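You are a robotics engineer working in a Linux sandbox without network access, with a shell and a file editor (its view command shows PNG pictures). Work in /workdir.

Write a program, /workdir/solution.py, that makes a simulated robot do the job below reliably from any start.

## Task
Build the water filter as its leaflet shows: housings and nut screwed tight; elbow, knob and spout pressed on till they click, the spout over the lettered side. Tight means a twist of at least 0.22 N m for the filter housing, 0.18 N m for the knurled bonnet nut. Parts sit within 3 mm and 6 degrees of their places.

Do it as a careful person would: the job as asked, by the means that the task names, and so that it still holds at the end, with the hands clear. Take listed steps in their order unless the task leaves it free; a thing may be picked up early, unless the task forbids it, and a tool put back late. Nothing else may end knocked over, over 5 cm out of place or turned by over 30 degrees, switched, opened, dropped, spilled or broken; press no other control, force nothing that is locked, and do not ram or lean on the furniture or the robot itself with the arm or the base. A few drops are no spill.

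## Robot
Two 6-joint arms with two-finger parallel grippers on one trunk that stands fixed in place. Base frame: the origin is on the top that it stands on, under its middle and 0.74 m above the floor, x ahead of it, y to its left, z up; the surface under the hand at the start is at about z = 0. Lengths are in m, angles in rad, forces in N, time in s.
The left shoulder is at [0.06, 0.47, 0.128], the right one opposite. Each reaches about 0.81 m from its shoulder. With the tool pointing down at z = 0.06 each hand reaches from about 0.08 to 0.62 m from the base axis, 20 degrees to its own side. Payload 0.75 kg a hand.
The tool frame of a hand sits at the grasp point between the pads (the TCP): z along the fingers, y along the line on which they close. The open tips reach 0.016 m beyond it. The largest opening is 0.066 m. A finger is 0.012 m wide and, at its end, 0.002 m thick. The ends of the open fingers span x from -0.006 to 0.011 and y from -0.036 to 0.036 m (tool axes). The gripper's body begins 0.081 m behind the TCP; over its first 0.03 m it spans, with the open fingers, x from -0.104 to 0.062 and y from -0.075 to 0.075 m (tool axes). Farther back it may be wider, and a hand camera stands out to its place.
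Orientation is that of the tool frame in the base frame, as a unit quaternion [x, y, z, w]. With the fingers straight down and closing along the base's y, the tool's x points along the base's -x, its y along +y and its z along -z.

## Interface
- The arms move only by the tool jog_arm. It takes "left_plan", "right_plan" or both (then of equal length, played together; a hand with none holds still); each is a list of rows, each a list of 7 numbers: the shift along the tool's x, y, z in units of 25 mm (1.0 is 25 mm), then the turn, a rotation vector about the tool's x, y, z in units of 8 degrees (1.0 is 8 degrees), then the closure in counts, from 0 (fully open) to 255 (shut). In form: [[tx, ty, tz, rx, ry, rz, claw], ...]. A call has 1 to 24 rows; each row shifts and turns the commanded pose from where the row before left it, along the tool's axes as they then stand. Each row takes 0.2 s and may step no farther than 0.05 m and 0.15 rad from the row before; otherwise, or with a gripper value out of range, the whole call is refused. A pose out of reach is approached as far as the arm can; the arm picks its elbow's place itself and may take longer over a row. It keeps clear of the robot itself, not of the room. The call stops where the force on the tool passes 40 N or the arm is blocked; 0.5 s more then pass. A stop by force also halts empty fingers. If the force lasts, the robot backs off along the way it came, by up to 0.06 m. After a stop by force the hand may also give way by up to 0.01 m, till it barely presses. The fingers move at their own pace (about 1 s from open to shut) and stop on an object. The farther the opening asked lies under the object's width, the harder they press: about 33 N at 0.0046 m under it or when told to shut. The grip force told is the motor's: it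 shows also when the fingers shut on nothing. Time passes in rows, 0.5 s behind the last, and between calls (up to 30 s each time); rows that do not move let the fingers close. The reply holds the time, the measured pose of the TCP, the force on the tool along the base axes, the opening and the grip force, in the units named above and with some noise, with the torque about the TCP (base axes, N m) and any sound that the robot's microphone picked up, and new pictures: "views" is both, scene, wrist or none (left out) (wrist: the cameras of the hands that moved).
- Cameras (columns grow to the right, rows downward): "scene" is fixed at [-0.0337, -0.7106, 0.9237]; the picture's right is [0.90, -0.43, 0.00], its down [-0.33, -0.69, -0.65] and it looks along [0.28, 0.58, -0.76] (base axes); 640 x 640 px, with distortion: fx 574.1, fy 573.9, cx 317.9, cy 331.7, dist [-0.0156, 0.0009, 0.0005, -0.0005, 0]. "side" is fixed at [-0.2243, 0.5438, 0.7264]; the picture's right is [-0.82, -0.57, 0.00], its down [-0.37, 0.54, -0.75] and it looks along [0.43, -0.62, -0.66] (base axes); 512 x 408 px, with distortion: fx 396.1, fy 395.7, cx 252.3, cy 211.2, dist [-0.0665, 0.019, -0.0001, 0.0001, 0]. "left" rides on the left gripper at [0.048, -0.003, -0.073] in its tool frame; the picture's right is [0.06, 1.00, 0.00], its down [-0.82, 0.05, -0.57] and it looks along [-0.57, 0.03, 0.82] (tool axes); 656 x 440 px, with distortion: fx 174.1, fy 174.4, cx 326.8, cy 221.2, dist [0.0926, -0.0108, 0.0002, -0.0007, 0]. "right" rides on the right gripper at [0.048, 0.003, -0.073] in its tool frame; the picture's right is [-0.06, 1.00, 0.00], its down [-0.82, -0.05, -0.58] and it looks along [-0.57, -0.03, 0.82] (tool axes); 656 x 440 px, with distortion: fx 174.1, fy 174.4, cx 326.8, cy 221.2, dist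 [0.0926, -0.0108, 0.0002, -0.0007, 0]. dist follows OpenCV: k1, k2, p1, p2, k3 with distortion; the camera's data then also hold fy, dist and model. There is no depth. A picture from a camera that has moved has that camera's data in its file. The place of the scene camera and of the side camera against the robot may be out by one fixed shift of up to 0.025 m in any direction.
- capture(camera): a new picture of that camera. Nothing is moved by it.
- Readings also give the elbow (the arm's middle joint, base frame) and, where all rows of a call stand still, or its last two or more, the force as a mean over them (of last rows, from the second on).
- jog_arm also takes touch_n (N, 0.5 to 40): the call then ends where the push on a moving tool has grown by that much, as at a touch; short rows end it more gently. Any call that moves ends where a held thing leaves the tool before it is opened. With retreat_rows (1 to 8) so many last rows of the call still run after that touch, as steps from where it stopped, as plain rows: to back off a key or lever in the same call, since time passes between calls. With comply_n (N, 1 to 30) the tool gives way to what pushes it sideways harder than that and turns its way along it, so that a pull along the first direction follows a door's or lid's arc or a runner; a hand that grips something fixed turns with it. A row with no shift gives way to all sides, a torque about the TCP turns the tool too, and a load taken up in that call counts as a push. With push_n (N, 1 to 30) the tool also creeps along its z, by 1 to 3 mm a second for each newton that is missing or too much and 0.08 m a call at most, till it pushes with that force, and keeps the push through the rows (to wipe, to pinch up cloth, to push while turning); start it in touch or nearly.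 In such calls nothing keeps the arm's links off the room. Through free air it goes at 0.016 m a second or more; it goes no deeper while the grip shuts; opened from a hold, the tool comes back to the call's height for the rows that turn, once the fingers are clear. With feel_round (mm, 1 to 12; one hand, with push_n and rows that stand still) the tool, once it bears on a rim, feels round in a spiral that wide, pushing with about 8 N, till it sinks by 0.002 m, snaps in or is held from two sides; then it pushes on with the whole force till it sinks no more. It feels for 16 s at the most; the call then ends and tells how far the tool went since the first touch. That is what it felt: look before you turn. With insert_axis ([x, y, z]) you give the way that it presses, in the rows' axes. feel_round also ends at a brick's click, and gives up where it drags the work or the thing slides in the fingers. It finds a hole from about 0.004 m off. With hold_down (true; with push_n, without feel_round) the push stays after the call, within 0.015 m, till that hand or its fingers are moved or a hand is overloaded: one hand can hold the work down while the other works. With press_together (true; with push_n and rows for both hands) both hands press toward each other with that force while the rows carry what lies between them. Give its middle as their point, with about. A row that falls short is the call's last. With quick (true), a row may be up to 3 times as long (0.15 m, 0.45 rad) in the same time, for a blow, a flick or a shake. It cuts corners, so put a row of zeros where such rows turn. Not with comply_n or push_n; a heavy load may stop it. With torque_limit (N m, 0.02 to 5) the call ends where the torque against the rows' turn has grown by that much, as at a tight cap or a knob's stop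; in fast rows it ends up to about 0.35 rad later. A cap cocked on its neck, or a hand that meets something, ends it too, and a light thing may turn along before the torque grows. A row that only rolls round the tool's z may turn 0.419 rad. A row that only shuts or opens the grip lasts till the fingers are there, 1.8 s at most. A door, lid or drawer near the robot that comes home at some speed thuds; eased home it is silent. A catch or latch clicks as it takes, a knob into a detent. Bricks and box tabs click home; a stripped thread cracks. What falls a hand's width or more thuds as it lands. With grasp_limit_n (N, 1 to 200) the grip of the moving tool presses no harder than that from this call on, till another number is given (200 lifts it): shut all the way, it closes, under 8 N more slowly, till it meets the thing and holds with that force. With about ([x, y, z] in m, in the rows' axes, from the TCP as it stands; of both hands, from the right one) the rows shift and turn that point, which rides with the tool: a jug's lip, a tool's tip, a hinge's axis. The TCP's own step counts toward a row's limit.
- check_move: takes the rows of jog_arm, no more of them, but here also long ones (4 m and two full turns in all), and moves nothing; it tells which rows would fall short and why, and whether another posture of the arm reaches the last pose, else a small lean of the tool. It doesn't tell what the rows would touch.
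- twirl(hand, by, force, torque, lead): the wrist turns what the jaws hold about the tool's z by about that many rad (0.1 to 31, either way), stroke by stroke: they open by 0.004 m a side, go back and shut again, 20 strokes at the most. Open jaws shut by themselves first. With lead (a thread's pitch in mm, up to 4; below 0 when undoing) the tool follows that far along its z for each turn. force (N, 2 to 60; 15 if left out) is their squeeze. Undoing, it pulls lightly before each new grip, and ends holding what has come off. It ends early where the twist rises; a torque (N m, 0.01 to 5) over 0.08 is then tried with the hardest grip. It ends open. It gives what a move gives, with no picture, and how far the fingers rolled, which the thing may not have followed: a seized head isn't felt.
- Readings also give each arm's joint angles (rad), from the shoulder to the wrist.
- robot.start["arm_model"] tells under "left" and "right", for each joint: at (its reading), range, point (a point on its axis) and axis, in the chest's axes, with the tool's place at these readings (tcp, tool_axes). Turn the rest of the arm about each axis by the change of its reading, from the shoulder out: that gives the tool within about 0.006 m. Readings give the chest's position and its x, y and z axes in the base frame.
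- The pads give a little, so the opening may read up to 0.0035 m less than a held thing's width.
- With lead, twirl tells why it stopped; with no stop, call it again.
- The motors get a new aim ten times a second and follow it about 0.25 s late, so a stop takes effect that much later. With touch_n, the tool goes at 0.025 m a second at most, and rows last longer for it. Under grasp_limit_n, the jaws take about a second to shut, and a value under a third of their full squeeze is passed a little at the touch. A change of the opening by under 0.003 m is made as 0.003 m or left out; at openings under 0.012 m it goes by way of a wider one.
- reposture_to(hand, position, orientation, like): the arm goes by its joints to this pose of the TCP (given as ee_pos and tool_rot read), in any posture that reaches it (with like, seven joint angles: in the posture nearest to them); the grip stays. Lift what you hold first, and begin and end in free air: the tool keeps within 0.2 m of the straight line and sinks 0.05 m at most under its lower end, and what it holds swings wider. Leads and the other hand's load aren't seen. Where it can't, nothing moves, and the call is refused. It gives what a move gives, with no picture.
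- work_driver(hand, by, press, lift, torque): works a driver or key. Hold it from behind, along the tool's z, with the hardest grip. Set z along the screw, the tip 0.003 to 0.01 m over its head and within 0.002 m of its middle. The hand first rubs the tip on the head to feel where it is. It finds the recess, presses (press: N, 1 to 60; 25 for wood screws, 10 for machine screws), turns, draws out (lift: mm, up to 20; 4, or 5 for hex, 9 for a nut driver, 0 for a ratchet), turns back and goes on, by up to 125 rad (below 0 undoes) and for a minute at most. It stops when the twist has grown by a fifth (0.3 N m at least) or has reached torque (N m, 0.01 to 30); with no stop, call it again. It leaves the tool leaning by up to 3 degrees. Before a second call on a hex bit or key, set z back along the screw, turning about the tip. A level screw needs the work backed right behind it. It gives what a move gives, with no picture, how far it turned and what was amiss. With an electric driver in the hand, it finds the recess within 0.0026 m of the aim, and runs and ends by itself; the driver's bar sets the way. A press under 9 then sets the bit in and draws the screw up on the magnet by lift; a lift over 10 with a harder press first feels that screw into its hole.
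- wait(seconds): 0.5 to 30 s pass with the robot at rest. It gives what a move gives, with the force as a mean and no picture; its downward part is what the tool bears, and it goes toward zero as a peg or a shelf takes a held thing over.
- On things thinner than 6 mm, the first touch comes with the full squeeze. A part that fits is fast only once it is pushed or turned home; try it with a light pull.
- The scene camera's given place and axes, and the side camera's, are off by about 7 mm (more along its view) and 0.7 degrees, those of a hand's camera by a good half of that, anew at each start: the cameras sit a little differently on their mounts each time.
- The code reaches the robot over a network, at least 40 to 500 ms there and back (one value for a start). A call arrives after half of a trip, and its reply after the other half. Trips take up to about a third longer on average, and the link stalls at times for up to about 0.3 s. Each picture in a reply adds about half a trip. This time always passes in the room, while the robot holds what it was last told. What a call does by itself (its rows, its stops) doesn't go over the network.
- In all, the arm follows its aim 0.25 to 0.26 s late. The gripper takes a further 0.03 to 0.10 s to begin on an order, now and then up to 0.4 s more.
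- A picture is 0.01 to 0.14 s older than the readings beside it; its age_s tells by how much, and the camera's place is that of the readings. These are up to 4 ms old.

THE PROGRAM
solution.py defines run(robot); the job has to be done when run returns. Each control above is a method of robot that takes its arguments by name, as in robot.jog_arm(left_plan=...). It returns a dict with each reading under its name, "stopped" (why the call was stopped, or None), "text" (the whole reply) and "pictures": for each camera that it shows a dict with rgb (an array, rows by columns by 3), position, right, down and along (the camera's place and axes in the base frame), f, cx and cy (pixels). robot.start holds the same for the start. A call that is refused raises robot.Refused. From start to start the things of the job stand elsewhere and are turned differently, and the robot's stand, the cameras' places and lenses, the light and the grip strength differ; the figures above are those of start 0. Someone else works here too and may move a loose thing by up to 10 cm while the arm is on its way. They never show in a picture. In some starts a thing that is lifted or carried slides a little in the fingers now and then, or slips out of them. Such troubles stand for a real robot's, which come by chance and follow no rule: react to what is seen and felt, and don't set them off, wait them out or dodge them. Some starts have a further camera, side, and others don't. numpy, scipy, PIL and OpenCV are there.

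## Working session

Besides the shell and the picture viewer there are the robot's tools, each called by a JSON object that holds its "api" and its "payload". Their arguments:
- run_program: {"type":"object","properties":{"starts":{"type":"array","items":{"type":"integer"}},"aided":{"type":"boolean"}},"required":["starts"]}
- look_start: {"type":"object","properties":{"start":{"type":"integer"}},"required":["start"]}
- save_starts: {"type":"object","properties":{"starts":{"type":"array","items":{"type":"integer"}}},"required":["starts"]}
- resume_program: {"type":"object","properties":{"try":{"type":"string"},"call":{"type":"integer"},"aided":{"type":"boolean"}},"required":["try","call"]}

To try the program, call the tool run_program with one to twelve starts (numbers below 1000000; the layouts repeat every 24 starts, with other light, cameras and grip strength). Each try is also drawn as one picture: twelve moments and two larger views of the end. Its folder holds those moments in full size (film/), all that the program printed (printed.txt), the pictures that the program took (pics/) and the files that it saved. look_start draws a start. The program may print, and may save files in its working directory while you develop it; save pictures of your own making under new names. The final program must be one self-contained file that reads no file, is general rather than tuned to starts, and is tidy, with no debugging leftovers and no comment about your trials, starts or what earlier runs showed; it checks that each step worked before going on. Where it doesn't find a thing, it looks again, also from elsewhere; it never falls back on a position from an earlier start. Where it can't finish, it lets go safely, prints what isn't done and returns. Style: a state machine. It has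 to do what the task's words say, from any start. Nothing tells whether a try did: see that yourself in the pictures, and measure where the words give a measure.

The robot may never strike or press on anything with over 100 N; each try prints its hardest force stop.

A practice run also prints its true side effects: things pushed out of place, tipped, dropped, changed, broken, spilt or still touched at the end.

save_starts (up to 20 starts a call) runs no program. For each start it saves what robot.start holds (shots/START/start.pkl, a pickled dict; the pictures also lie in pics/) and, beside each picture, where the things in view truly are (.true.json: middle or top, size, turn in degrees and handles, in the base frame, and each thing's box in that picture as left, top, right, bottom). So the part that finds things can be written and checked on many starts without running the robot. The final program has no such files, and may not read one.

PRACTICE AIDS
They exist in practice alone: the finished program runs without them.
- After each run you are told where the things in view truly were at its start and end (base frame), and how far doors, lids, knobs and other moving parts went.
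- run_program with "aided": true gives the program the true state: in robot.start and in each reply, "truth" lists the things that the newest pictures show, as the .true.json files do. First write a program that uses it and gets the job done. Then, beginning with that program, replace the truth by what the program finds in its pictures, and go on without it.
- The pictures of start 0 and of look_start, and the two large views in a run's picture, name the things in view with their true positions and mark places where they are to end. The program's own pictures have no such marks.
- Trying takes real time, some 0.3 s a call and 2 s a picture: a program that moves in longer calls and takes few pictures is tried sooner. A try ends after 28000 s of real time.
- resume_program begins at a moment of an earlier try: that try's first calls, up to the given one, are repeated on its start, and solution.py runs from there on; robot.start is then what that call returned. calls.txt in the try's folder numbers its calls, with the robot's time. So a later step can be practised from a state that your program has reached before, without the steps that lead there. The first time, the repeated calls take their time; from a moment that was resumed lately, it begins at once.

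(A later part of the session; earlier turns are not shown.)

```bash
cd /workdir && cat src/f_room.py src/g_search.py
```

```text
# ------------------------------------------------------------------- room

HAND_BOXES = ((-25, 25, 75, -105, -81), (-104, -50, 22, -140, -92), (-50, 30, 28, -190, -105),
              (25, 62, 17, -110, -66))    # rail, far camera, motor, near camera: x, half y and z in MM
ROOMY = 0.025
TALLEST = 0.14
LOOKOUTS = np.array([    # x, y toward the arm's own side, the hand's turn and its lean
    (0.19, 0.06, 0, 0), (0.30, 0.17, 0, -18), (0.27, 0.22, 0, 12), (0.14, 0.25, 0, 10), (0.24, 0.34, 90, 10),
    (0.18, 0.15, 90, -25), (0.20, 0.22, 170, 0), (0.28, 0.04, 180, -25), (0.19, 0.05, 135, 15)])


def hand_points(gap):
    """Points all over the hand, in the tool's axes."""
    points = []
    for side in (-1, 1):
        corners = finger_corners(gap, side)
        for level in np.vstack([np.linspace(corners[:4], corners[4:8], 8), corners[None, 8:]]):
            points += [level, (level + level[[1, 3, 0, 2]]) / 2]
    for x0, x1, y, z0, z1 in HAND_BOXES:
        lines = [np.linspace(a, b, int((b - a) / 18) + 2) for a, b in ((x0, x1), (-y, y), (z0, z1))]
        points.append(np.stack(np.meshgrid(*lines), -1).reshape(-1, 3) * MM)
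    return np.vstack(points)


def fits_hand(shape, hold, width):
    """Whether the hand, at this pose in the shape's axes, meets it only between pads that are so many MM apart."""
    points = carry(inverse(hold), shape.hull) / MM
    for x0, x1, y, z0, z1 in HAND_BOXES:
        if outside(np.maximum((x0, -y, z0) - points, points - (x1, y, z1))).min() < 5:
            return False
    across, beyond, up = points[:, 0], abs(points[:, 1]) - width / 2, FINGERTIP / MM - points[:, 2]
    if any((up > 0) & (abs(across - 1) < 6 + 0.26 * up) & (beyond > 2.5) & (beyond < 9)):
        return False
    return shape.round or shape.distance(carry(hold, hand_points((width + 18) * MM))).min() > 3 * MM


def arm_points(arm, joints, on_tool):
    """The points that ride on the tool, then eight along the middle of the forearm."""
    elbow, wrist, _ = arm.links(joints)
    return np.vstack([carry(arm.tool(joints), on_tool), np.linspace(elbow, wrist, 8)])


class Room:
    """What is known to stand on the table, and ways for the arms that keep clear of it."""

    def __init__(self, arms, things):
        self.arms, self.things = arms, things
        self.tours = 0

    def around(self, *left_out):
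        return [thing for thing in self.things if thing.place is not None and thing not in left_out]

    def clearance(self, arm, way, gap, left_out=(), load=None, floor=0, alone=False):
        """For each posture of the way, how far hand, load and forearm stay from everything."""
        on_tool = hand_points(gap)
        spare = 8 * MM * ramp(on_tool[:, 2], -0.03, FINGERTIP)    # fingertips are meant to come close
        if load is not None:
            on_tool, spare = np.vstack([on_tool, load]), np.r_[spare, np.zeros(len(load))]
        points = np.vstack([arm_points(arm, joints, on_tool) for joints in way])
        free = np.minimum(points[:, 2] - floor, 0.1)
        for thing in self.around(*left_out):
            near = norm(points - thing.middle()) < thing.shape.radius + 0.07
            if near.any():
                free[near] = np.minimum(free[near], thing.distance(points[near]))
        for other in self.arms:
            if other is not arm and not alone:
                free = np.minimum(free, norm(points - carry(other.tool(), Z * -0.1)) - 0.14)
        return (free.reshape(len(way), -1) + np.r_[spare, [-0.04] * 8]).min(1)

    def effort(self, arm, tool, rise, gap, part, caution=3):
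        """How awkward it is for the arm to come down to the tool pose at a part."""
        way = [arm.above(tool, height) for height in (0, rise / 2, rise)]
        if abs(tool[2, 1]) > 0.6 or tool[2, 2] > -0.2 or not all(arm.reaches(each) for each in way):
            return np.inf
        joints = [arm.joints_for(each) for each in way]
        free = self.clearance(arm, joints, gap, [part], alone=True) / MM
        seen = unhidden(PINCH + np.outer((0, 0.01), X), tool, carry(tool, EYE), [
            thing for thing in self.around(part) if thing.middle()[2] > tool[2, 3]])
        roll = max(abs(each[3]) for each in joints)
        return (np.mean(np.maximum(20 - free, 0)) / 4 + max(7 - free.min(), 0) * caution + 10 * abs(tool[2, 1])
                + 4 * ramp(arm.overreach(tool), -0.06, 0) + 0.1 * abs(joints[0][5]) + 3 * sum(~seen)
                + 0.5 * roll + 12 * ramp(roll, 1.15, 1.45) ** 2
                + 45 * ramp(arm.crowding(joints[0]), -0.012, 0.008) ** 2)

    def free_spots(self, part, *near):
        """A few places on the table with room around them, not far from the given points."""
        spots = np.mgrid[0.12:0.39:0.02, -0.34:0.35:0.02, 0:1].reshape(3, -1).T
        space = np.min([thing.distance(spots + Z * height) - hand for thing in self.around(part)
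                        for height, hand in ((0.01, 0), (0.12, 0.05))], axis=0)
        merit = np.minimum(space, 0.11) - 0.08 * sum(norm(spots - point) for point in near)
        for _ in range(7):
            best = np.where(space > 0.045, merit, merit - 1).argmax()
            merit[norm(spots - spots[best]) < 0.07] -= 0.5
            yield spots[best]

    def routes(self, arm, goal):
        """Ways to a posture by their corners: the straight one, higher ones, then roundabout ones."""
        start, end = arm.tool(), arm.tool(goal)
        yield [goal]
        for lift, aside in product((0, -0.4), (0, 0.25, -0.25)):
            for extra in (0, 0.03, 0.06, 0.1, 0.15):
                level = max(start[2, 3], end[2, 3]) + extra
                up = arm.line(start, raised(start, level - start[2, 3]), 0.03)
                down = arm.line(end, raised(end, level - end[2, 3]), 0.03)[::-1]
                over = [up[-1] * (1 - u) + down[0] * u + [aside, lift, 0, 0, 0, 0] for u in (0.25, 0.75)]
                yield up + over + down + [goal]

    def travel(self, arm, tool, left_out=(), load=None, floor=0, **options):
        """Takes the arm to a tool pose by the first way that is clear."""
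        gap = arm.gap if load is not None else max(arm.gap, OPENING * (1 - arm.claw / 255))
        goal = arm.nearest(tool)
        ends = self.clearance(arm, [arm.joints, goal], gap, left_out, load, floor) - 2 * MM
        best_margin, best = -np.inf, None
        for corners in self.routes(arm, goal):
            way = [q for a, b in zip([arm.joints] + corners, corners) if norm(b - a) > 1e-3 for q in arm.between(a, b)]
            way = way or [goal]
            gone = np.cumsum(norm(np.diff([arm.joints] + way, axis=0))) * 0.04
            wanted = np.minimum(ROOMY, np.minimum(ends[0] + gone, ends[1] + gone[-1] - gone))
            free = self.clearance(arm, way, gap, left_out, load, floor)
            margin = (free - wanted).min() + min(free.min() - min(ends.min(), 10 * MM), 0) * 10
            if margin < max(best_margin + MM, -0.045):
                continue
            if arm.barred(way[::len(way) // 24 + 1]):
                margin = min(margin, 0) - 0.05
            if margin > best_margin:
                best_margin, best = margin, way
            if margin >= -3 * MM:
                break
        if best is None:
            raise Trouble("there is no clear way")
        note("travel", len(best), "margin", round(best_margin / MM), "ends", np.round(ends / MM))  #D
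        return arm.follow(best, in_the_open=True, **options)

    def park(self, arm, floor=0):
        spot = pose([0.27, 0.42 * arm.side, 0.22], pointing(-90 * DEG * arm.side))
        if norm((arm.tool() - spot)[:3, 3]) > 0.04:
            self.travel(arm, spot, floor=floor)

    def make_way(self, arm, floor=0):
        self.park(self.arms[arm is self.arms[0]], floor)

    def tour(self):
        """Views of the whole table, from other angles each time."""
        views, change = [], np.sin(self.tours * np.array([0.7, 2, 1.3, 4])) * (0.02, 0.03, 40, 5)
        self.tours += 1
        for arm in self.arms:
            self.make_way(arm, TALLEST)
            arm.set_opening(OPENING)
            for x, y, yaw, lean in LOOKOUTS + change:
                tool = pose([x, y * arm.side - 0.02, 0.2], pointing(-yaw * DEG * arm.side, lean * DEG))
                if arm.leeway(tool) > 5 * MM:
                    views.append(self.travel(arm, tool, floor=TALLEST, rest=3, look=True))
        return views

    def circle(self, point, distance, floor=0):
        """Views of a point from three sides, the second one from straight above."""
        arm, views = min(self.arms, key=lambda arm: abs(norm(point - arm.shoulder) - 0.33)), []
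        self.make_way(arm, floor)
        arm.set_opening(OPENING)
        outward = np.arctan2(*(point - arm.shoulder)[1::-1])
        hinge = unit(np.cross(Z, [0.22, 0.2 * arm.side, 0] - point))    # tips the hand toward the open table
        for side, lean in ((-110, -20), (0, 15), (110, -20)):
            for tip, lift, aside in product((0, 15, 30), (0, 0.02, 0.04, 0.07, 0.1, 0.14), (0, -25, 25, -50, 50)):
                axes = turn(hinge * tip * DEG) @ pointing(outward + (side + aside) * DEG, lean * DEG)
                tool = pose(point + Z * lift, axes) @ pose(-Z * distance)
                free = self.clearance(arm, [arm.nearest(tool)], OPENING, floor=floor)[0]
                if free > ROOMY and arm.leeway(tool) > 5 * MM:
                    views.append(self.travel(arm, tool, floor=floor, rest=2, look=True))
                    break
        return views
# ------------------------------------------------------------------ search

TABLE = np.mgrid[-100:520:4, -620:500:4, 0:1].T[0] * MM
CONVINCING = {    # the likeness that proves a thing from the lookouts, in the order in which they are sought
    "gasket": 0.3, "rack": 0.3, "housing": 0.3, "carbon cartridge": 0.3, "sediment cartridge": 0.3, "knob": 0.4,
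    "check valve": 0.2, "valve core": 0.25, "stopper": 0.3, "elbow": 0.26, "spout": 0.38, "bonnet nut": 0.4,
    "collar": 0.25}


def ground(points, others):
    """The points, set down on the table or on the plate of the base or rack."""
    points = points * [1, 1, 0]
    for thing in others:
        if thing.kind in ("base", "rack"):
            plate = thing.shape.solids[0]
            over = (abs(carry(inverse(thing.place), points))[..., :2] < plate.half[:2]).all(-1)
            points[over, 2] = plate.place[2, 3] + plate.half[2]
    return points


def nearness(view, points):
    return np.minimum(0.3 / norm(points - view.camera()[:3, 3]), 1.2) ** 4


def visibility(view, point, others):
    """How well the view shows the surroundings of a point."""
    camera, points = view.camera(), point + np.vstack([grid(0.01, 0.01), grid(0.03, 0.03) + Z * 0.03])
    free = sample(view.free, view.pixels(carry(inverse(camera), points[None])))[0]
    return free.any() and np.mean(free * unhidden(points, pose(), camera[:3, 3], others)) ** 2 * nearness(view, point)


def best_views(views, point, others):
    ranks = {view: visibility(view, point, others) for view in views}
    return [view for view in sorted(views, key=ranks.get, reverse=True)[:4] if ranks[view] > 0.03]


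def unexplained(view, others):
    """The pixels that show none of the known things, or only the flat top of one."""
    mask = view.free.copy()
    for thing in others:
        for solid in thing.shape.solids:
            points = carry(inverse(view.camera()) @ thing.place @ solid.place, solid.hull)
            points = points[points[:, 2] > 0.01]
            if len(points):
                cv2.polylines(mask, [view.polygon(points)], True, 0, 7)
                if thing.kind == "leaflet" or not isinstance(solid, Slab):
                    cv2.fillConvexPoly(mask, view.polygon(points), 0)
    return mask


def wary(views, shape, others):
    """The views with the others' edges muted, if the shape has no colour of its own and so is easily seen in them."""
    return [view.heeding(unexplained(view, others)) for view in views] if shape.shiny else views


def spots(views, shape, heights, others):
    """Places over which the views agree on something unknown of the shape's colour, the likeliest first."""
    floor = ground(TABLE, others)
    total, weight = np.log(0.02) * 0.2, 0.2
    for view in views:
        mask = unexplained(view, others)
        cue = cv2.GaussianBlur(ramp(cv2.magnitude(*cv2.split(view.edge_map(1.0))[:2]), 0.3, 0.9) * mask, (0, 0), 3)
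        if not shape.shiny:
            cue = (cue + 0.25) * np.max([view.colour_map(colour) for colour in shape.colours], axis=0)
        for height in heights:
            pixels = view.pixels(carry(inverse(view.camera()), floor + Z * height).astype(np.float32))
            clear = sample(mask, pixels) * nearness(view, floor) / len(heights)
            total += clear * np.log(sample(cv2.GaussianBlur(cue, (0, 0), 2), pixels) + 0.02)
            weight += clear
    size = np.ptp(shape.hull, axis=0)[:2].min()
    odds = cv2.GaussianBlur(np.exp(total / weight), (0, 0), size / 0.016)
    while odds.max() > 0.035:
        spot = floor.reshape(-1, 3)[odds.argmax()]
        odds[norm((floor - spot)[..., :2]) < size / 2 + 0.012] = 0
        yield spot


def find_leaflet(views, others):
    """The leaflet stands at the far side of the table and faces the robot."""
    shape, found = SHAPES["leaflet"], []
    for y in (-0.4, -0.2, 0, 0.2, 0.4):
        near = best_views(views, np.array([0.4, y, 0.02]), others)
        guesses = [pose([0.4, y, 0]) @ spun(angle * DEG) for angle in range(-15, 16, 3)]
        if near:
            _, place = slide(near, shape, guesses, grid(0.11, 8 * MM), others, 2.0)[0]
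            place, _ = fit(near, shape, place, (10, 10, 0.1, 0.1, 0.1, 3), others, reaches=(8, 6, 4, 3, 2))
            found.append((likeness(views, shape, place, others=others)[0], place))
    return ranked(found)[0]


def clashes(shape, place, others):
    """Whether the shape would pass through the table, the leaflet or another thing, other than as it does in a seat."""
    points = carry(place, shape.hull[shape.hull[:, 2] > shape.peg][::3])
    if any(other.kind == "leaflet" and other.hides(points, place[:3, 3] + Z).mean() > 0.1 for other in others):
        return True
    depth = -min([points[:, 2].min()] + [other.distance(points).min() for other in others])
    return depth > 4 * MM and (shape.peg > 0 or tilt(place) > 45 * DEG)


def polish(views, shape, place, others):
    """Spins, tips and shifts the shape by ever smaller steps, to where it matches best."""

    def best(places, step):
        shifts = np.vstack([grid(2 * step, step) + Z * step * level for level in range(-3, 4)])
        found = slide(views, shape, places, shifts, others, 2.0)
        return next((place for _, place in found if not clashes(shape, place, others)), found[0][1])

    for span in (30, 15, 7.5):
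        step = (0.6 + span * shape.radius * 1.5) * MM
        place = best([place @ spun(angle * DEG) for angle in np.linspace(-0.2, 0.2, 25) * span ** 2], step)
        place = best([about(carry(place, Z * height), turn(vector * DEG)) @ place for vector in grid(span, span / 3)
                      for height in (shape.peg, shape.middle[2]) if norm(vector) < 1.1 * span], step)
    return fit(views, shape, place, (4, 4, 4, 6, 6, 6), others, pose(carry(place, shape.middle)))[0]


def examine(views, shape, spot, rests, others):
    """The best match of the shape near the spot, in one of the given rests, as (likeness, place)."""
    views, found = best_views(views, spot + Z * 0.01, others), []
    for rest in rests * bool(views):
        hull = carry(rest, shape.hull)
        if spot[2] + hull[:, 2].min() < -MM:
            continue
        span = norm(hull[hull[:, 2] < 0.035, :2]).max()
        count = 1 if shape.round and abs(rest[2, 2]) > 0.99 else int(np.clip(span / (2 * MM), 24, 60))
        places = [pose(spot) @ spun(2 * np.pi * k / count) @ rest for k in range(count)]
        found += slide(views, shape, places, grid(span + 8 * MM, max(2 * MM, span / 16)), others, 2.0)[:2]
    fits = [fit(views, shape, place, (5, 5, 1, 0.1, 0.1, 8), others, reaches=(5, 3, 2, 2))[0]
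            for _, place in ranked(found)[:3]]
    fits = [place for place in fits if not any(other.distance(carry(place, shape.middle[None])) < 0 for other in others)]
    return (slide(views, shape, fits, STILL, others) + [(0, None)])[0]


def stands(shape):
    """The places in which a thing stands: a peg in a hole of the rack, a gasket on its rest or off it."""
    return [pose(Z * height) for height in ((0.012, 0) if shape is SHAPES["gasket"] else (-shape.peg,))]


def leads(views, shape, rests, others):
    """Where the shape may be, in one of the given rests, as (likeness, place), best first."""
    levels, found = min((carry(rest, shape.hull)[:, 2] for rest in rests), key=np.ptp), [(0, None)]
    heights = np.linspace(max(levels.min(), 0), min(levels.max(), 0.1), 5)[1::2]
    for count, spot in enumerate(spots(views, shape, heights, others)):
        found = ranked(found + [examine(views, shape, spot, rests, others)])
        if found[0][0] > 0.6 - 0.04 * count:
            break
    return found


def guesses(views, shape, others, doubt):
    """The few likeliest places of a thing that may stand or lie; doubt tells what speaks against a place."""
    views = wary(views, shape, others)
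    found, places = leads(views, shape, stands(shape), others) + leads(views, shape, shape.falls(), others), []
    for _, place in ranked((score - doubt(place), place) for score, place in found if score > 0.12):
        if all(norm(carry(place - other, shape.middle)) > max(0.015, shape.radius / 3) for other in places):
            note("  lead", round(_, 2), np.round(carry(place, shape.middle) / MM), round(tilt(place) / DEG))  #D
            places.append(place)
    return places[:3]


def survey(room, views):
    """Places all things that stand as they should."""
    unknown = {kind: [thing for thing in room.things if thing.kind == kind] for kind in ("leaflet", *CONVINCING)}
    score, place = find_leaflet(views, room.around())
    unknown["leaflet"][0].place = place if score > 0.2 else None
    for kind, enough in CONVINCING.items():
        for thing in unknown[kind]:
            score, place = leads(views, thing.shape, stands(thing.shape)[:1], room.around())[0]
            thing.place = place if score > enough else None
            note("found", kind, round(score, 2), place is not None and np.round(place[:3, 3] / MM))  #D
    first, second = unknown["gasket"]
    if first.place is not None and second.place is not None:    # their rests lie in line
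        along = spun(np.arctan2(*(first.place - second.place)[1::-1, 3]))
        first.place, second.place = (pose(thing.place[:3, 3]) @ along for thing in (first, second))
    pair = unknown["carbon cartridge"] + unknown["sediment cartridge"]
    places, others = [thing.place for thing in pair], room.around(*pair)
    pair[0].place, pair[1].place = max(places, places[::-1], key=lambda order: sum(
        likeness(best_views(views, place[:3, 3], others), thing.shape, place, others=others)[0]
        for thing, place in zip(pair, order) if place is not None))


def shaded(views, shape, middle, others):
    """The place of a small, plain shape, whose edges lie too close together to tell which way up it is."""
    foot = ground(middle[None], others)[0]
    clear = [view for view in views if unhidden(grid(shape.radius / 2, shape.radius / 2), pose(middle),
                                                view.camera()[:3, 3], others).all()]
    places = [pose(foot) @ spun(angle * DEG) @ rest for rest in stands(shape) + shape.falls()
              for angle in range(0, 360, 360 if abs(rest[2, 2]) > 0.99 else 10)]
    place = min(places, key=lambda place: sum(misfit(view, shape, place, middle) for view in clear or views))
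    return fit(views, shape, place, (5, 5, 1, 0.1, 0.1, 0.1), others)[0]


def fullest(views, shape, found, others):
    """Of the matches that are about as good as the best, the one that explains most of the pictures."""

    def explained(item):
        return item[0] ** 2 * sum(match(view, shape, item[1], STILL, others)[1, 0] for view in views)

    enough = 0.75 * max([score for score, _ in found], default=0)
    return max((item for item in found if item[0] > enough), key=explained, default=(0, None))


def identify(views, thing, others):
    """How the thing truly stands, leans or lies near its supposed place, as (likeness, place)."""
    shape, (foot, middle) = thing.shape, ground(np.array([thing.place[:3, 3], thing.middle()]), others)
    views = wary(views, shape, [other for other in others if other.kind == "leaflet"])
    found = ranked([examine(views, shape, foot, stands(shape), others)]
                   + [examine(views, shape, middle, [rest], others) for rest in shape.falls()])
    score, place = found[0]
    if shape.colours in ({"green"}, {"blue"}) and score > 0.28:
        return score, shaded(views, shape, carry(place, shape.middle), others)
    if score > (0.45 if shape.round else 0.55):
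        return fullest(views, shape, found, others)
    propped = examine(views, shape, middle * [1, 1, 0] + Z * 0.012, shape.falls(), [])
    note("  rests", [(round(float(s), 2), p is not None and round(tilt(p) / DEG)) for s, p in [propped] + found[:3]])  #D
    for place in [thing.place] + [place for score, place in found[:2] + [propped] if score > 0.12]:
        place = polish(views, shape, place, others)
        found.append((0.87 * likeness(views, shape, place, others=others)[0], place))
        note("  polished", round(found[-1][0], 2), round(tilt(place) / DEG))  #D
    found = [(score, place) for score, place in found if score > 0 and not clashes(shape, place, others)]
    return fullest(views, shape, found, others)
```

```bash
cd /workdir; cat dev/sum.sh dev/nt.sh; ls runs/051_start116; cat dev/drop.py
```

```text
#!/bin/bash
# sum.sh RUN [regex]: per start, the notable notes
for d in /workdir/runs/$(printf %03d $1)_start*; do s=${d##*start}; echo "--- $s: pecks $(grep -c '  peck' $d/notes.txt) $(grep ' == ' $d/notes.txt | tail -1 | cut -c1-80)"
awk -v rx="${2:-TROUBLE|SLID|== (align|rock|set_down)|Traceback}" '/ == /{k=$4" "$5} /\] hold/{h=$0} $0~rx{ if($0~/SLID/) print h, k, "SLID"; else print $0 }' $d/notes.txt | sed -E 's/\[ +/[/g; s/ +/ /g; s/gap 0[.0-9]+//' | cut -c1-100 | head -${3:-14}; done
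#!/bin/bash
# nt.sh RUN START FROM TO [regex] [width]
awk -F'[][]' -v a=$3 -v b=$4 '$2>=a && $2<=b' /workdir/runs/$(printf %03d $1)_start$2/notes.txt | grep -E "${5:-.}" | sed -E 's/\[ +/[/g; s/ +/ /g' | cut -c1-${6:-100}
calls.txt
film
film.png
log.pkl
notes.txt
pics
pngs.pkl
printed.txt
snaps.pkl
solution.py
PLANS={(-13,92):'check valve:3',(25,72):'check valve:3,gasket:1',(42,77):'check valve:2,elbow:2',(90,94):'gasket:3,check valve:2',
 (259,93):'valve core:0,bonnet nut:5',(256,154):'collar:0,spout:3',(39,130):'collar:5',(164,149):'sediment cartridge:0,stopper:4',
 (67,90):'collar:1,spout:3',(169,171):'elbow:2,housing:2'}
def main(job):
    job.look_around()
    v=np.array(truths('check valve')[0]['centre'][:2])/MM
    key=min(PLANS,key=lambda k:norm(k-v));drops={k.split(':')[0]:int(k.split(':')[1]) for k in PLANS[key].split(',')}
    job.todo=[next(e for e in job.steps if e[0].kind==k) for k in drops];job.lost={}
    rng=np.random.default_rng(int(abs(job.robot.start['left_ee_pos'][0])*1e4));bring=job.bring;study=job.study
    def bring2():
        if drops[job.step.kind]<=0: return bring()
        drops[job.step.kind]-=1;job.tried.add(job.part);a=job.arm
        for _ in range(200):
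            u=rng.uniform(0,1);p=job.part.place[:3,3]*(1-u)+job.target(0)[:3,3]*u+rng.normal(0,.03,3);p[2]=rng.uniform(.035,.07)
            T=pose(p-carry(a.tool(),job.held[:3,3]))@a.tool();T=about(p,turn(rng.normal(0,.45,3)))@T
            if a.reaches(T) and job.room.clearance(a,[a.nearest(T)],OPENING,[job.part],carry(job.held,job.part.shape.hull))[0]>.02 and a.leeway(T)>.005: break
        job.carry_to(T@job.held);a.set_opening(OPENING);a.send([],rest=3);job.mishaps=0;job.leads=[]
        job.part.place=a.tool()@job.held;job.held=None;note('DROP',np.round(p/MM))
        raise Trouble('dropped for practice')
    def study2(part,*a):
        ok=study(part,*a);note('TRUTH',part.kind,[(np.round(np.array(t['centre'])/MM),t['tilt'],t['yaw']) for t in truths(part.kind,True)]);return ok
    bring2.__name__='bring';Job.bring=staticmethod(bring2);Job.study=staticmethod(study2)
    Job.look_around=Job.choose
    job.run()
def halt(job,name): return len(LOG)>750
```

```bash
cd /workdir && cat src/d_arm.py src/h_steps.py
```

```text
# -------------------------------------------------------------------- arms

UPPER_ARM, FOREARM, HAND = np.array([0.05955, 0, 0.3]), 0.3, 0.19973
STRETCH = 0.597                                            # the farthest the wrist is sent from the shoulder
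LOWEST = np.array([-3.0, -1.75, 0.25, -2.6, 0.25, -3.02])  # the wrist stays bent, or it might flip over
HIGHEST = np.array([3.0, 1.2, 3.03, 2.6, 2.17, 3.02])
STEERING = np.array([0.25, 0, 0, 1, 1, 0])                 # each joint's share in small sideways steps
LEARNING = np.array([0.3, 0.4, 0.4, 0.2, 0.25, 0.25])      # how much of a joint's miss goes into the next aim
STIFFNESS = np.array([120, 265, 260, 100, 100, 20])        # N m per rad
ERROR_SPREAD = np.array([25, 20, 20, 45, 40, 60, 3, 3, 7, 7, 7, 7, 3, 3, 2, 4, 4, 4]) * 0.001
OPENING = 0.066
FINGERTIP = 0.016
PINCH = np.array([0.002, 0, 0.013])                        # where the pads bear, in the tool's axes
EYE = np.array([0.048, 0, -0.073])                         # the hand's camera


class Trouble(Exception):
    """A step did not go as planned."""


class Blocked(Trouble):
    """The tool met more force than the robot allows."""


class Arm:
    """One arm: its kinematics, the errors of its readings and its moves."""

    def __init__(self, robot, name):
        self.robot, self.name = robot, name
        self.side = 1 if name == "left" else -1
        self.shoulder = np.array([0.06, 0.47 * self.side, 0.128])
        self.errors = np.zeros(18)    # joint offsets, twist of the camera's mount, twist of the stand
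        self.balance = np.ones(3, np.float32)    # gains that undo the camera's colour cast
        self.read(robot.start)
        self.aim = raised(self.forward(self.joints), 6.5 * MM)    # the commanded pose, under which the arm hangs
        if norm(to_twist(inverse(self.aim) @ pose(axes=pointing(0)))[3:]) < 3 * DEG:
            self.aim[:3, :3] = pointing(0)
        self.trim = np.zeros(6)       # what the last moves have shown the aim to lack
        self.short = False            # whether the last move fell short of its aim
        self.claw = 0.0
        self.heard = ""

    def read(self, reply):
        axes = Rotation.from_quat(reply[self.name + "_tool_rot"]).as_matrix()
        self.joints = self.backward(pose(reply[self.name + "_ee_pos"], axes))
        self.gap = reply[self.name + "_finger_gap"]
        self.squeeze = reply[self.name + "_finger_force"]
        self.force = np.array(reply[self.name + "_wrist_force"])
        self.torque = np.array(reply[self.name + "_wrist_torque"])

    def links(self, joints):
        """Elbow, wrist and tool pose for these joint angles, as the readings have them."""
        axes = turn(Z * joints[0]) @ turn(Y * joints[1])
        elbow = self.shoulder + axes @ UPPER_ARM
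        axes = axes @ turn(Y * joints[2])
        wrist = elbow + axes[:, 2] * FOREARM
        axes = axes @ turn(Z * joints[3]) @ turn(Y * joints[4]) @ turn(Z * joints[5])
        return elbow, wrist, pose(wrist + axes[:, 2] * HAND, axes)

    def forward(self, joints):
        return self.links(joints)[2]

    def backward(self, tool):
        """The joint angles of a tool pose, as the readings have it."""
        wrist = tool[:3, 3] - tool[:3, 2] * HAND - self.shoulder
        upper, crook = norm(UPPER_ARM), np.arctan2(UPPER_ARM[0], UPPER_ARM[2])
        bend = np.arccos(np.clip((wrist @ wrist - upper ** 2 - FOREARM ** 2) / (2 * upper * FOREARM), -1, 1))
        waist = np.arctan2(wrist[1], wrist[0])
        lift = (np.arctan2(norm(wrist[:2]), wrist[2]) - crook
                - np.arctan2(FOREARM * np.sin(bend), upper + FOREARM * np.cos(bend)))
        rest = (turn(Z * waist) @ turn(Y * (lift + bend + crook))).T @ tool[:3, :3]
        return np.array([waist, lift, bend + crook, np.arctan2(rest[1, 2], rest[0, 2]), tilt(rest),
                         np.arctan2(rest[2, 1], -rest[2, 0])])

    def tool(self, joints=None):
        """Where the tool truly is at these readings."""
        joints = self.joints if joints is None else joints
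        return from_twist(self.errors[12:]) @ self.forward(joints + self.errors[:6])

    def overreach(self, tool):
        return norm(tool[:3, 3] - tool[:3, 2] * HAND - self.shoulder) - STRETCH

    def crowding(self, joints):
        """How far the hand reaches into the space that the robot keeps free round its shoulder."""
        points = carry(self.forward(joints), np.outer((0, -0.05, -0.1), Z))
        return ((0.127, 0.136, 0.136) - norm(points - self.shoulder + Z * 0.058)).max()

    def joints_for(self, tool):
        joints = self.backward(inverse(from_twist(self.errors[12:])) @ tool) - self.errors[:6]
        joints[5] = wrap(joints[5])
        return joints

    def reaches(self, tool):
        joints = self.joints_for(tool)
        return self.overreach(tool) <= 0 and (joints >= LOWEST).all() and (joints <= HIGHEST).all()

    def nearest(self, tool):
        """Joint angles for the pose; where it is out of reach, for one nearer the shoulder."""
        inward = unit((self.shoulder - tool[:3, 3]) * [1, 1, 0])
        for _ in range(30):
            if self.overreach(tool) <= 0:
                break
            tool = pose(inward * (self.overreach(tool) + 0.2 * MM)) @ tool
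        return np.clip(self.joints_for(tool), LOWEST, HIGHEST)

    def line(self, start, end, step):
        """Joint angles along the straight way between two tool poses."""
        twist = to_twist(inverse(start) @ end)
        count = int(max(norm(twist[:3]) / step, norm(twist[3:]) / 0.1)) + 1
        return [self.nearest(start @ from_twist(twist * (k + 1) / count)) for k in range(count)]

    def between(self, start, end, pace=1.0):
        """Joint angles from one posture to another, a row's length apart."""
        count = 1
        while True:
            way = list(np.linspace(start, end, count + 1))
            tools = [self.forward(joints) for joints in way]
            steps = np.array([to_twist(inverse(a) @ b) for a, b in zip(tools, tools[1:])])
            excess = max(norm(steps[:, :3]).max() / 0.03, norm(steps[:, 3:]).max() / 0.115) / pace
            if excess <= 1:
                return way[1:]
            count = max(count + 1, int(count * excess))

    def rows(self, aims):
        """The plan that leads from the commanded pose through these."""
        steps = [to_twist(inverse(a) @ b) / np.repeat([0.025, 8 * DEG], 3) for a, b in zip([self.aim] + aims, aims)]
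        return {self.name + "_plan": [step.tolist() + [self.claw] for step in steps]}

    def above(self, tool, height):
        """The pose that much higher; close by the shoulder it also draws back from that, across the grip."""
        outward, across = (tool[:3, 3] - self.shoulder) * [1, 1, 0], np.cross(tool[:3, 1], Z)
        back = across @ unit(outward) * np.clip(0.138 - norm(outward), 0, 0.7 * height)
        return pose(Z * height + across * back) @ tool

    def barred(self, way):
        """Asks the robot which postures of the way its own body rules out; gives their numbers."""
        answer = self.robot.check_move(**self.rows([self.forward(q - self.softness(q)[0]) for q in way]))["text"]
        if "short" in answer: note("CHECK", answer[:140])  #D
        return [int(row) for row in re.findall(r"\d+", answer.split("(")[0])]

    def leeway(self, tool):
        """How far the hand could go on from the pose toward the arm's foot; 0 if it cannot come down to it."""
        inward = unit(self.shoulder * [1, 1, 0] - carry(tool, Z * -0.06))
        way = list(np.linspace(self.joints, self.nearest(self.above(tool, 0.12)), 8))
        way += [self.nearest(self.above(tool, height)) for height in (0.06, 0.035, 0.015)]
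        probes = [self.nearest(pose(inward * shift * MM) @ tool) for shift in range(2, 17, 2)]
        passed = min([row - len(way) - 1 for row in self.barred(way + probes) if row > 8] + [len(probes)])
        return max(passed, 0) * 2 * MM

    def send(self, aims, rest=0, look=False, **options):
        """Plays tool poses as rows; gives the view at their end if it is to look."""
        aims = list(aims) + [aims[-1] if aims else self.aim] * rest
        while aims:
            batch, aims = aims[:24], aims[24:]
            if look and not aims:
                options["views"] = "wrist"
            reply = self.robot.jog_arm(**self.rows(batch), **options)
            self.read(reply)
            self.heard += reply.get("heard") or ""
            stopped, self.short = reply["stopped"], "out of reach" in reply["text"]
            self.aim = self.forward(self.joints) if stopped or self.short else batch[-1]
            if stopped:
                raise (Blocked if "force" in stopped else Trouble)(stopped)
            if self.short and (aims or norm(to_twist(inverse(self.aim) @ batch[-1])) > 0.08):
                raise Trouble("the arm does not get there")
        return View(reply["pictures"][self.name], self) if look else None

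    def levers(self, joints, point):
        """How a point of the tool moves with each joint."""
        places = np.array([carry(self.tool(joints + step), point) for step in np.eye(7, 6) * 1e-5])
        return (places[:6] - places[6]).T / 1e-5

    def softness(self, joints):
        """How far each joint sags under the arm's weight, and how far friction holds it back."""
        elbow, wrist, tool = self.links(joints)
        outward = turn(Z * joints[0])[:, 0]
        elbow, wrist, hand = (np.array([elbow, wrist, (wrist + tool[:3, 3]) / 2]) - self.shoulder) @ outward
        load = 0.3 * elbow + 0.2 * wrist + 0.5 * hand
        return (np.array([0, 47 * load, 22 * (hand - elbow), 0, 60 * (hand - wrist), 0]) * 0.001,
                np.array([2, 2 + 32 * abs(load), 7.2, 2, 3.8, 2.5]) * 0.001)

    def follow(self, way, push=0, in_the_open=False, **options):
        """Goes through joint angles, aiming ahead by sag, friction and a downward push in N."""
        aims, at = [], self.joints
        for joints in way:
            moving = np.sign(joints - at) * (abs(joints - at) > 0.0003)
            sag, friction = self.softness(joints)
            windup = self.levers(joints, Z * FINGERTIP)[2] * push / STIFFNESS if push else 0
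            aims.append(joints - sag + moving * friction - windup + self.trim)
            at = joints
        aims = [q for a, b in zip([self.backward(self.aim)] + aims, aims) for q in self.between(a, b, 1.25)]
        view = self.send([self.forward(joints) for joints in aims], **options)
        miss = at - self.joints
        if in_the_open and abs(self.trim + miss).max() > 0.025:    # the robot's own aim has drifted from the one kept here
            self.aim, self.trim = self.forward(aims[-1] - self.trim - miss), np.zeros(6)
        elif not push and not self.short:
            self.trim = np.clip(self.trim + LEARNING * np.clip(miss, -0.015, 0.015), -0.025, 0.025)
        return view

    def move(self, tool, step=8 * MM, **options):
        return self.follow(self.line(self.tool(), tool, step), **options)

    def nudge(self, point, aside, depths, start=None, spin=0.0, **options):
        """Takes a point of the tool through these depths, steering it by the wrist, whose joints stick least."""
        tool = self.forward(self.joints if start is None else start)
        tool = about(carry(tool, point), turn(Z * spin)) @ tool
        way = [self.backward(raised(tool, -depth)) for depth in depths]
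        steering = STEERING * (np.linalg.pinv(self.levers(way[-1], point)[:2] * STEERING) @ aside)
        return self.follow([joints + steering for joints in way], **options)

    def set_opening(self, gap):
        """The opening that the fingers take during the next move."""
        self.claw = float(np.clip(255 * (1 - gap / OPENING), 0, 255))

    def rise(self):
        """Goes up above all that stands on the table, slanting away from the shoulder if it has to."""
        start, self.trim = self.tool(), np.zeros(6)
        outward = unit((start[:3, 3] - self.shoulder) * [1, 1, 0])
        ways = [[self.nearest(self.above(pose(outward * slant * min(up, 0.04)) @ start, up))
                 for up in np.arange(0.01, max(0.21 - start[2, 3], 0.02), 0.015)] for slant in (0, 0.3, 1)]
        self.follow(next((way for way in ways if not self.barred(way)), ways[0]))

    def look(self):
        return self.send([], rest=1, look=True)
# -------------------------------------------------------------- the leaflet


@dataclass
class Step:
    """How one part goes in. Heights are those of its foot over the table, in MM."""

    kind: str
    station: float       # its place along the base
    clear: float         # from here down it has to go straight
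    entry: float         # here it meets the mouth of its seat
    caught: float        # from here down it is surely in
    seat: float
    squeeze: float       # N
    force: float = 12    # N, with which it is set in
    lowest: float = 0    # where it is let go because the fingers cannot follow
    press: tuple = ()    # the fingers' gap and their height over its foot when they press it home
    clicks: bool = False
    hidden: bool = False    # whether little of it shows in its seat
    torque: float = 0    # N m

    def grip(self):
        """How the part is held while it stands."""
        return GRIPS[self.kind][0]


@dataclass(frozen=True)
class Grip:
    """Where the fingers take a part, in MM."""

    tips: float                        # the fingertips' height over its foot
    width: float                       # between the fingers
    aside: float = 0                   # how far from its axis they meet
    spins: tuple = range(0, 360, 15)   # the turns that the hand may have on it, in degrees
    lean: float = 0                    # the hand's lean that suits it best, in degrees
    cost: float = 0                    # how much less sure it is than the others

    def tool(self, spin, lean):
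        """The tool's pose in the part's axes."""
        axes = pointing(0, lean)
        pads = [0, self.aside * MM, (self.tips + 3 * abs(np.cos(lean)) + 6 * abs(np.sin(lean))) * MM]
        return spun(spin) @ pose(pads - axes @ PINCH, axes)

    def fills(self, gap):
        return abs(gap / MM - self.width) < 1.2 + 0.05 * self.width


@dataclass(frozen=True, eq=False)
class Snatch(Grip):
    """A grip from above across all of a part, however it lies: enough to take it out of a tight corner."""

    level: np.ndarray = None    # an upright frame under the part, in its axes

    def tool(self, spin, lean):
        return self.level @ super().tool(spin, lean)

    def fills(self, gap):
        return gap > 3 * MM


def snatches(part):
    hull = carry(part.place, part.shape.hull)
    level = pose([*part.middle()[:2], hull[:, 2].min()])
    for spin in range(0, 360, 15):
        _, across, up = carry(inverse(level @ spun(spin * DEG)), hull).T / MM
        if np.ptp(across) < 52:
            yield Snatch(max(up.max() / 2 - 5, 1), np.ptp(across), (across.min() + across.max()) / 2, (spin,),
                         cost=10, level=inverse(part.place) @ level)


@dataclass
class Plan:
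    """One way to take a part and to put it in or down."""

    cost: float
    arm: Arm
    grip: Grip
    spin: float                # of the hand on the part
    lean: float
    turn: float = 0.0          # of the part in its seat
    rest: np.ndarray = None    # where it is set down, if it cannot go straight to its seat

    def hold(self):
        return self.grip.tool(self.spin, self.lean)


STEPS = [
    Step("check valve", INLET, 54, 54, 52, 30, 12, force=5, lowest=49, hidden=True),
    Step("elbow", INLET, 54, 54, 50, 43, 30, force=26, press=(3, 35), clicks=True),
    *[Step("gasket", x, 56, 45, 47, 30, 10, force=3, lowest=44.5, press=(51, 5)) for x in (SEDIMENT, CARBON)],
    Step("sediment cartridge", SEDIMENT, 56, 56, 50, 44, 20),
    Step("carbon cartridge", CARBON, 56, 56, 50, 44, 20),
    *[Step("stopper", x, 129, 129, 127.2, 120, 25, press=(3, 22)) for x in (SEDIMENT, CARBON)],
    *[Step("housing", x, 142, 44, 42.7, 35, 33, force=8, torque=0.22) for x in (CARBON, SEDIMENT)],
    Step("valve core", TAP, 52, 52, 49, 30, 33, lowest=41.5, press=(0, 46), hidden=True),
    Step("bonnet nut", TAP, 76, 66, 51, 43.5, 33, force=6, torque=0.18),
    Step("knob", TAP, 76, 76, 73.5, 66, 30, force=26, press=(12, 23), clicks=True),
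    Step("collar", OUTLET, 46, 46, 42, 30, 25, force=8),
    Step("spout", OUTLET, 46, 46, 43.3, 32, 33, force=32, clicks=True),
]
GRIPS = {    # the first one is for a part that stands, the others are for one that has fallen over
    "check valve": [Grip(5.3, 10.7), Grip(0.5, 10.7)],
    "elbow": [Grip(17, 16.6, 0, (0, 180)), Grip(20, 32.3, 7.7, (90,)), Grip(20, 32.3, -7.7, (-90,))],
    "gasket": [Grip(0, 4.3, 26.7)],
    "sediment cartridge": [Grip(72, 32.5), Grip(36, 32.5)],
    "carbon cartridge": [Grip(72, 32.5), Grip(36, 32.5)],
    "stopper": [Grip(13.5, 12.7), Grip(4, 24.7)],
    "housing": [Grip(119, 36.6), Grip(64, 56.5)],
    "valve core": [Grip(12, 14.6), Grip(8, 14.6), Grip(1.5, 14.6)],
    "bonnet nut": [Grip(2.5, 32.8), Grip(0.5, 32.8)],
    "knob": [Grip(12, 29), Grip(10, 29)],
    "collar": [Grip(4, 33), Grip(2, 33)],
    "spout": [Grip(41, 9.9, 0, (-90, -86, -94, -82, -98), -20), Grip(21.5, 16.7), Grip(41, 9.9),
              Grip(72, 9.9, cost=12)],
}
```

```bash
cd /workdir && grep -E "DROP|STUDY|TRUTH|PLAN|TROUBLE|found housing|watch| lead" runs/051_start116/notes.txt | sed -E 's/\[ +/[/g; s/ +/ /g; s/array//g' | cut -c1-150 | head -70
```

```text
[58] found housing 0.64 [351. 126. 1.]
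[58] found housing 0.66 [452. 219. 1.]
[62] PLAN check valve left 3.1 leeway 16.0 tips 5.3 lean 20 yaws 75 -2 rest False
[80] DROP [35. 82. 60.]
[80] TROUBLE dropped for practice
[99] lead 0.46 [75. 110. 5.] 180
[112] STUDY check valve 0.44 (([75., 110., 6.]), 90)
[112] TRUTH check valve [(([75., 109., 6.]), 90, -65.0)]
[114] PLAN check valve left 16.9 leeway 16.0 tips 0.5 lean 82 yaws 30 135 rest (([357., -57., 3.]), 38)
[147] lead 0.39 [357. -53. 4.] 180
[157] STUDY check valve 0.5 (([357., -53., 6.]), 0)
[157] TRUTH check valve [(([358., -54., 6.]), 0, 44.0)]
[159] PLAN check valve right 2.3 leeway 16.0 tips 5.3 lean -10 yaws 30 58 rest False
[172] DROP [218. 43. 63.]
[172] TROUBLE dropped for practice
[189] lead 0.45 [318. -11. 6.] 180
[207] STUDY check valve 0.5 (([318., -10., 6.]), 90)
[207] TRUTH check valve [(([319., -11., 6.]), 90, 122.0)]
[209] PLAN check valve right 7.2 leeway 16.0 tips 0.5 lean 52 yaws 30 -90 rest (([360., -61., 1.]), 7)
[245] lead 0.38 [355. -60. 4.] 180
[255] STUDY check valve 0.52 (([355., -60., 6.]), 0)
[255] TRUTH check valve [(([357., -61., 6.]), 0, -61.0)]
[257] PLAN check valve right 2.3 leeway 16.0 tips 5.3 lean -10 yaws 45 58 rest False
[304] STUDY elbow 0.38 (([250., -322., 28.]), 0)
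[304] TRUTH elbow [(([253., -324., 29.]), 0, -97.0)]
[306] PLAN elbow right 2.1 leeway 16.0 tips 17 lean -10 yaws 84 103 rest False
[319] DROP [240. -238. 45.]
[319] TROUBLE dropped for practice
[335] lead 0.18 [165. -93. 37.] 0
[335] lead 0.16 [282. -194. 9.] 90
[335] lead 0.03 [-81. -409. 8.] 90
[392] STUDY elbow -inf False
[392] TRUTH elbow [(([292., -201., 8.]), 90, -106.0)]
[460] lead 0.16 [289. -200. 8.] 90
[470] STUDY elbow -inf False
[470] TRUTH elbow [(([292., -201., 8.]), 90, -106.0)]
[470] TROUBLE it is nowhere to be seen
[544] lead 0.13 [145. -2. 38.] 90
[555] STUDY elbow -inf False
[555] TRUTH elbow [(([292., -201., 8.]), 90, -106.0)]
[555] TROUBLE it is nowhere to be seen
[619] lead 0.08 [141. -8. 36.] 0
[630] STUDY elbow -inf False
[630] TRUTH elbow [(([292., -201., 8.]), 90, -106.0)]
[630] TROUBLE it is nowhere to be seen
[703] lead 0.08 [162. -91. 36.] 0
[713] STUDY elbow -inf False
[713] TRUTH elbow [(([292., -201., 8.]), 90, -106.0)]
[713] TROUBLE it is nowhere to be seen
[787] lead 0.07 [289. -194. 8.] 90
[797] STUDY elbow -inf False
[797] TRUTH elbow [(([292., -201., 8.]), 90, -106.0)]
[797] TROUBLE it is nowhere to be seen
```

View /workdir/runs/051_start116/film.png

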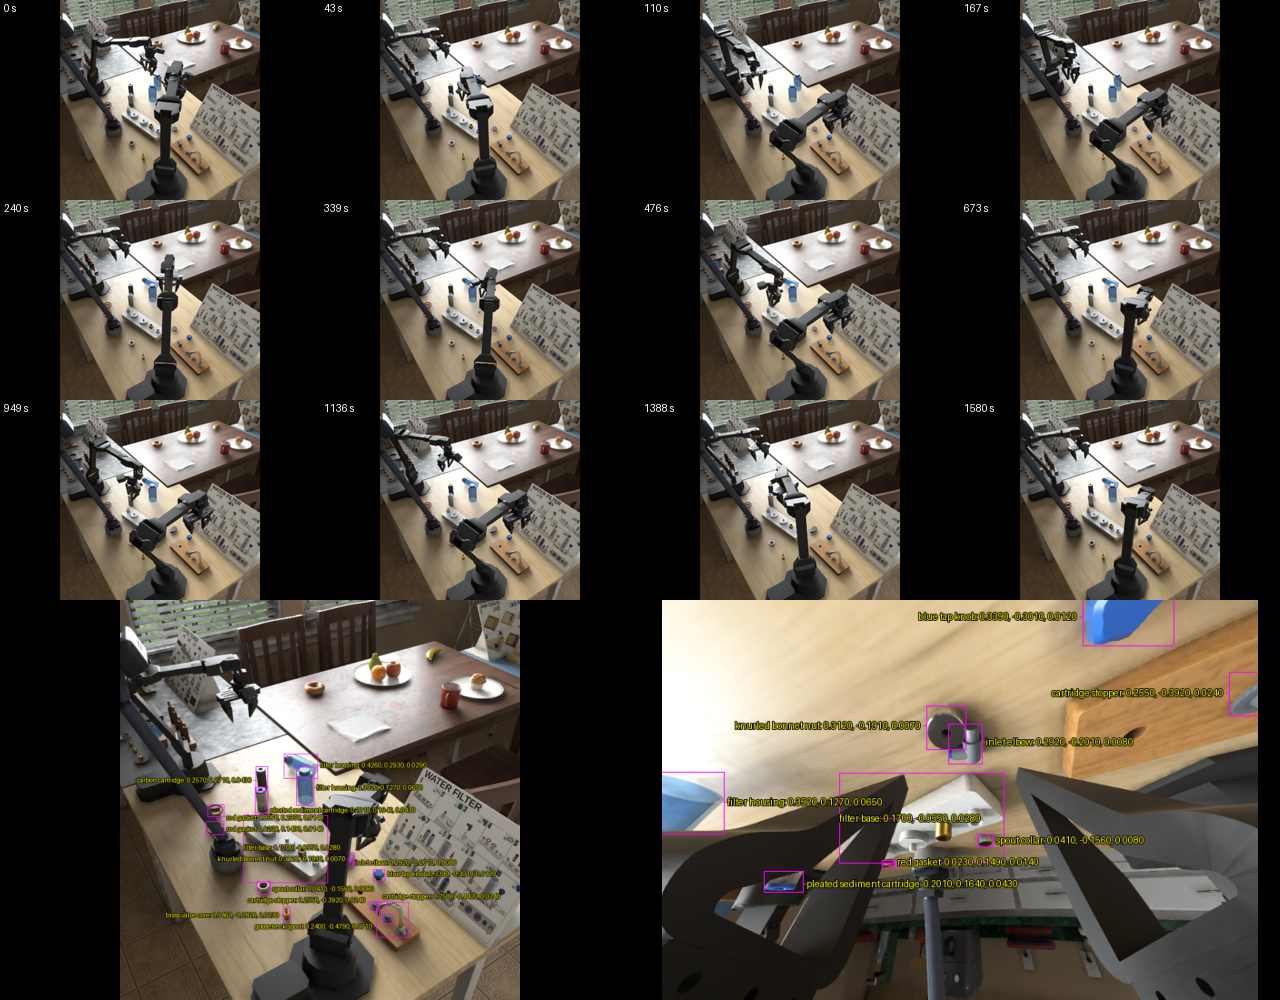

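```bash
cd /workdir && cat dev/lib.py | head -120; cat dev/oj.py; sed -n 108,150p runs/051_start116/calls.txt | cut -c1-120
```

```text
import sys,glob,types,time
from ut import *
for _f in sorted(glob.glob('/workdir/src/?_*.py')): exec(compile(open(_f).read(),_f,'exec'))
SURVEY=survey
def note(*a): print(*a)
def mkarms(e): r=types.SimpleNamespace(start=e);return {n:Arm(r,n) for n in('left','right')}
def mkview(e,arm): arm.read(e);return View(e['pictures'][arm.name],arm)
def overlay(v,things,s=2,crop=None,others=(),mask=True,gamma=1):
    im=(255*(v.rgb/255.)**gamma).astype(np.uint8)
    if mask: im[cv2.morphologyEx(v.free,cv2.MORPH_GRADIENT,np.ones((2,2)))>0]=(255,255,0)
    im=cv2.resize(im,None,fx=s,fy=s,interpolation=cv2.INTER_CUBIC);c=None
    for k,t in enumerate(things):
        px=trace(v,t.shape,t.place,[o for o in others if o is not t])[1]
        if c is None and len(px): c=(px.min(0)+px.max(0))/2
        for u in px[(abs(px)<2000).all(1)]: cv2.circle(im,tuple(np.round((u+.5)*s*16-8).astype(int)),16,[(255,0,0),(0,255,0),(255,0,255),(0,255,255)][k%4],-1,cv2.LINE_AA,4)
    if crop: im=cv2.getRectSubPix(im,(crop,crop),tuple(map(float,np.clip(c,0,[655,439])*s)))
    return im
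def snaps(r,s,rx):
    import re
    d=glob.glob(f'/workdir/runs/{int(r):03d}_start{s}')[0];L=rawlog(d);A=mkarms(L[0])
    if int(r)<22:
        for a,b in zip(A.values(),survey(int(s))[0]):a.balance=b.balance
    for n in pickle.load(open(d+'/snaps.pkl','rb'))['snaps']:
        T=[Thing(*t) for t in n['things']];p=T[n['part']];name=p.kind+' '+n['tag']+' #%d'%n['i']
        if not re.search(rx,name):continue
        a=copy.copy(A[n['arm']]);a.errors=n['errors'];a.balance=n.get('balance',a.balance);e=L[n['i']]
        for q in e['pictures'].values(): q['rgb']=cv2.imdecode(q['png'],1)
        v=mkview(e,a);v.name=name;v.entry=e;yield v,p,[t for t in T if t.place is not None]
def closeups(rx):
    import re
    for d in pickle.load(open('/tmp/closeups.pkl','rb')):
        if not re.search(rx,d['name']): continue
        v=View.__new__(View);vars(v).update(d['view']);a=Arm.__new__(Arm);vars(a).update(d['view']['arm']);v.arm=a
        v.free=v.beside_fingers();v.run=d['run']
        yield v,Thing(d['kind'],d['place'])
def crop(v,t,s,n):
    c=v.pixels(carry(inverse(v.camera()),t.middle()));return cv2.resize(cv2.getRectSubPix(v.rgb,(n,n),tuple(map(float,c.round()+.5))),None,fx=s,fy=s,interpolation=cv2.INTER_CUBIC)
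NAMES={'base':'filter base','rack':'fittings rack','check valve':'green check valve','elbow':'inlet elbow','gasket':'red gasket','sediment cartridge':'pleated sediment cartridge','carbon cartridge':'carbon cartridge','stopper':'cartridge stopper','housing':'filter housing','valve core':'brass valve core','bonnet nut':'knurled bonnet nut','knob':'blue tap knob','collar':'spout collar','spout':'gooseneck spout'}
def survey(s,cal=True):
    import json,os
    S,P=pickle.load(open(f'/tmp/sv/{s}.pkl','rb'));A=mkarms(S);V=[];base=None
    if cal:
        base,E=pickle.load(open(f'/tmp/sv/{s}.cal','rb'))
        for a,e in zip(A.values(),E):a.errors=e
    for n,q,p in P: A[n].joints=q;A[n].gap=.066;p['rgb']=cv2.imdecode(p['png'],1);V.append(View(p,A[n]))
    if cal:
        for a in A.values(): balance_colours(a,[v for v in V if v.arm is a],base)
    T=[]
    for f in glob.glob(f'/workdir/shots/{s%24}/pics/*.true.json'):
        for t in json.load(open(f))['things']:
            if all(o['centre']!=t['centre'] for o in T):T.append(t)
    return list(A.values()),V,base,T
def starts(): return sorted(int(f[8:-4]) for f in glob.glob('/tmp/sv/*.pkl'))
def groups(rx):
    import re
    for f in sorted(glob.glob('/workdir/data/cu_*.pkl')):
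        for g in pickle.load(open(f,'rb')):
            if not re.search(rx,g['name']): continue
            V=[]
            for d in g['views']:
                v=View.__new__(View);vars(v).update(d);a=Arm.__new__(Arm);vars(a).update(d['arm']);v.arm=a;v.rgb=cv2.imdecode(d['png'],1);v.free=v.beside_fingers();V.append(v)
            T=[Thing(*t) for t in g['things']];p=T[g['part']]
            tr=[t for t in g['truth'] if t['name']==NAMES[p.kind]]
            tr=min(tr,key=lambda t:norm(t['centre']-p.middle())) if tr else None
            yield types.SimpleNamespace(name=g['name'],views=V,part=p,others=[t for t in T if t is not p and t.place is not None],truth=tr,all=g['truth'])
from lib import *
_h=open('/workdir/dev/hooks.py').read();exec(_h[_h.index('def freeze'):_h.index('class Halt')])
def snap(*a): pass
def job_at(run,start,call,entry):
    job=Job(types.SimpleNamespace(start=entry));c=pickle.load(open(f'/workdir/runs/{run:03d}_start{start}/snaps.pkl','rb'))['check'][call]
    thaw(job,c);return job
108 176.2 s jog_arm
109 178.4 s jog_arm
110 178.6 s check_move
111 178.8 s check_move
112 181.2 s jog_arm
113 191.6 s check_move
114 191.7 s check_move
115 191.8 s check_move
116 192.0 s check_move
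117 192.1 s check_move
118 195.8 s jog_arm
119 196.9 s jog_arm
120 197.9 s jog_arm
121 198.8 s jog_arm
122 199.6 s jog_arm
123 200.4 s jog_arm
124 202.6 s jog_arm
125 204.1 s jog_arm
126 204.5 s check_move
127 209.9 s jog_arm
128 215.2 s jog_arm
129 216.8 s jog_arm
130 217.6 s jog_arm
131 218.4 s jog_arm
132 219.3 s jog_arm
133 220.3 s jog_arm
134 221.8 s jog_arm
135 221.9 s check_move
136 227.4 s jog_arm
137 228.6 s jog_arm
138 228.7 s check_move
139 228.9 s check_move
140 234.3 s jog_arm
141 235.4 s jog_arm
142 235.6 s check_move
143 235.7 s check_move
144 240.4 s jog_arm
145 240.6 s check_move
146 240.7 s check_move
147 245.3 s jog_arm
148 246.2 s check_move
149 246.4 s check_move
150 251.8 s jog_arm
```

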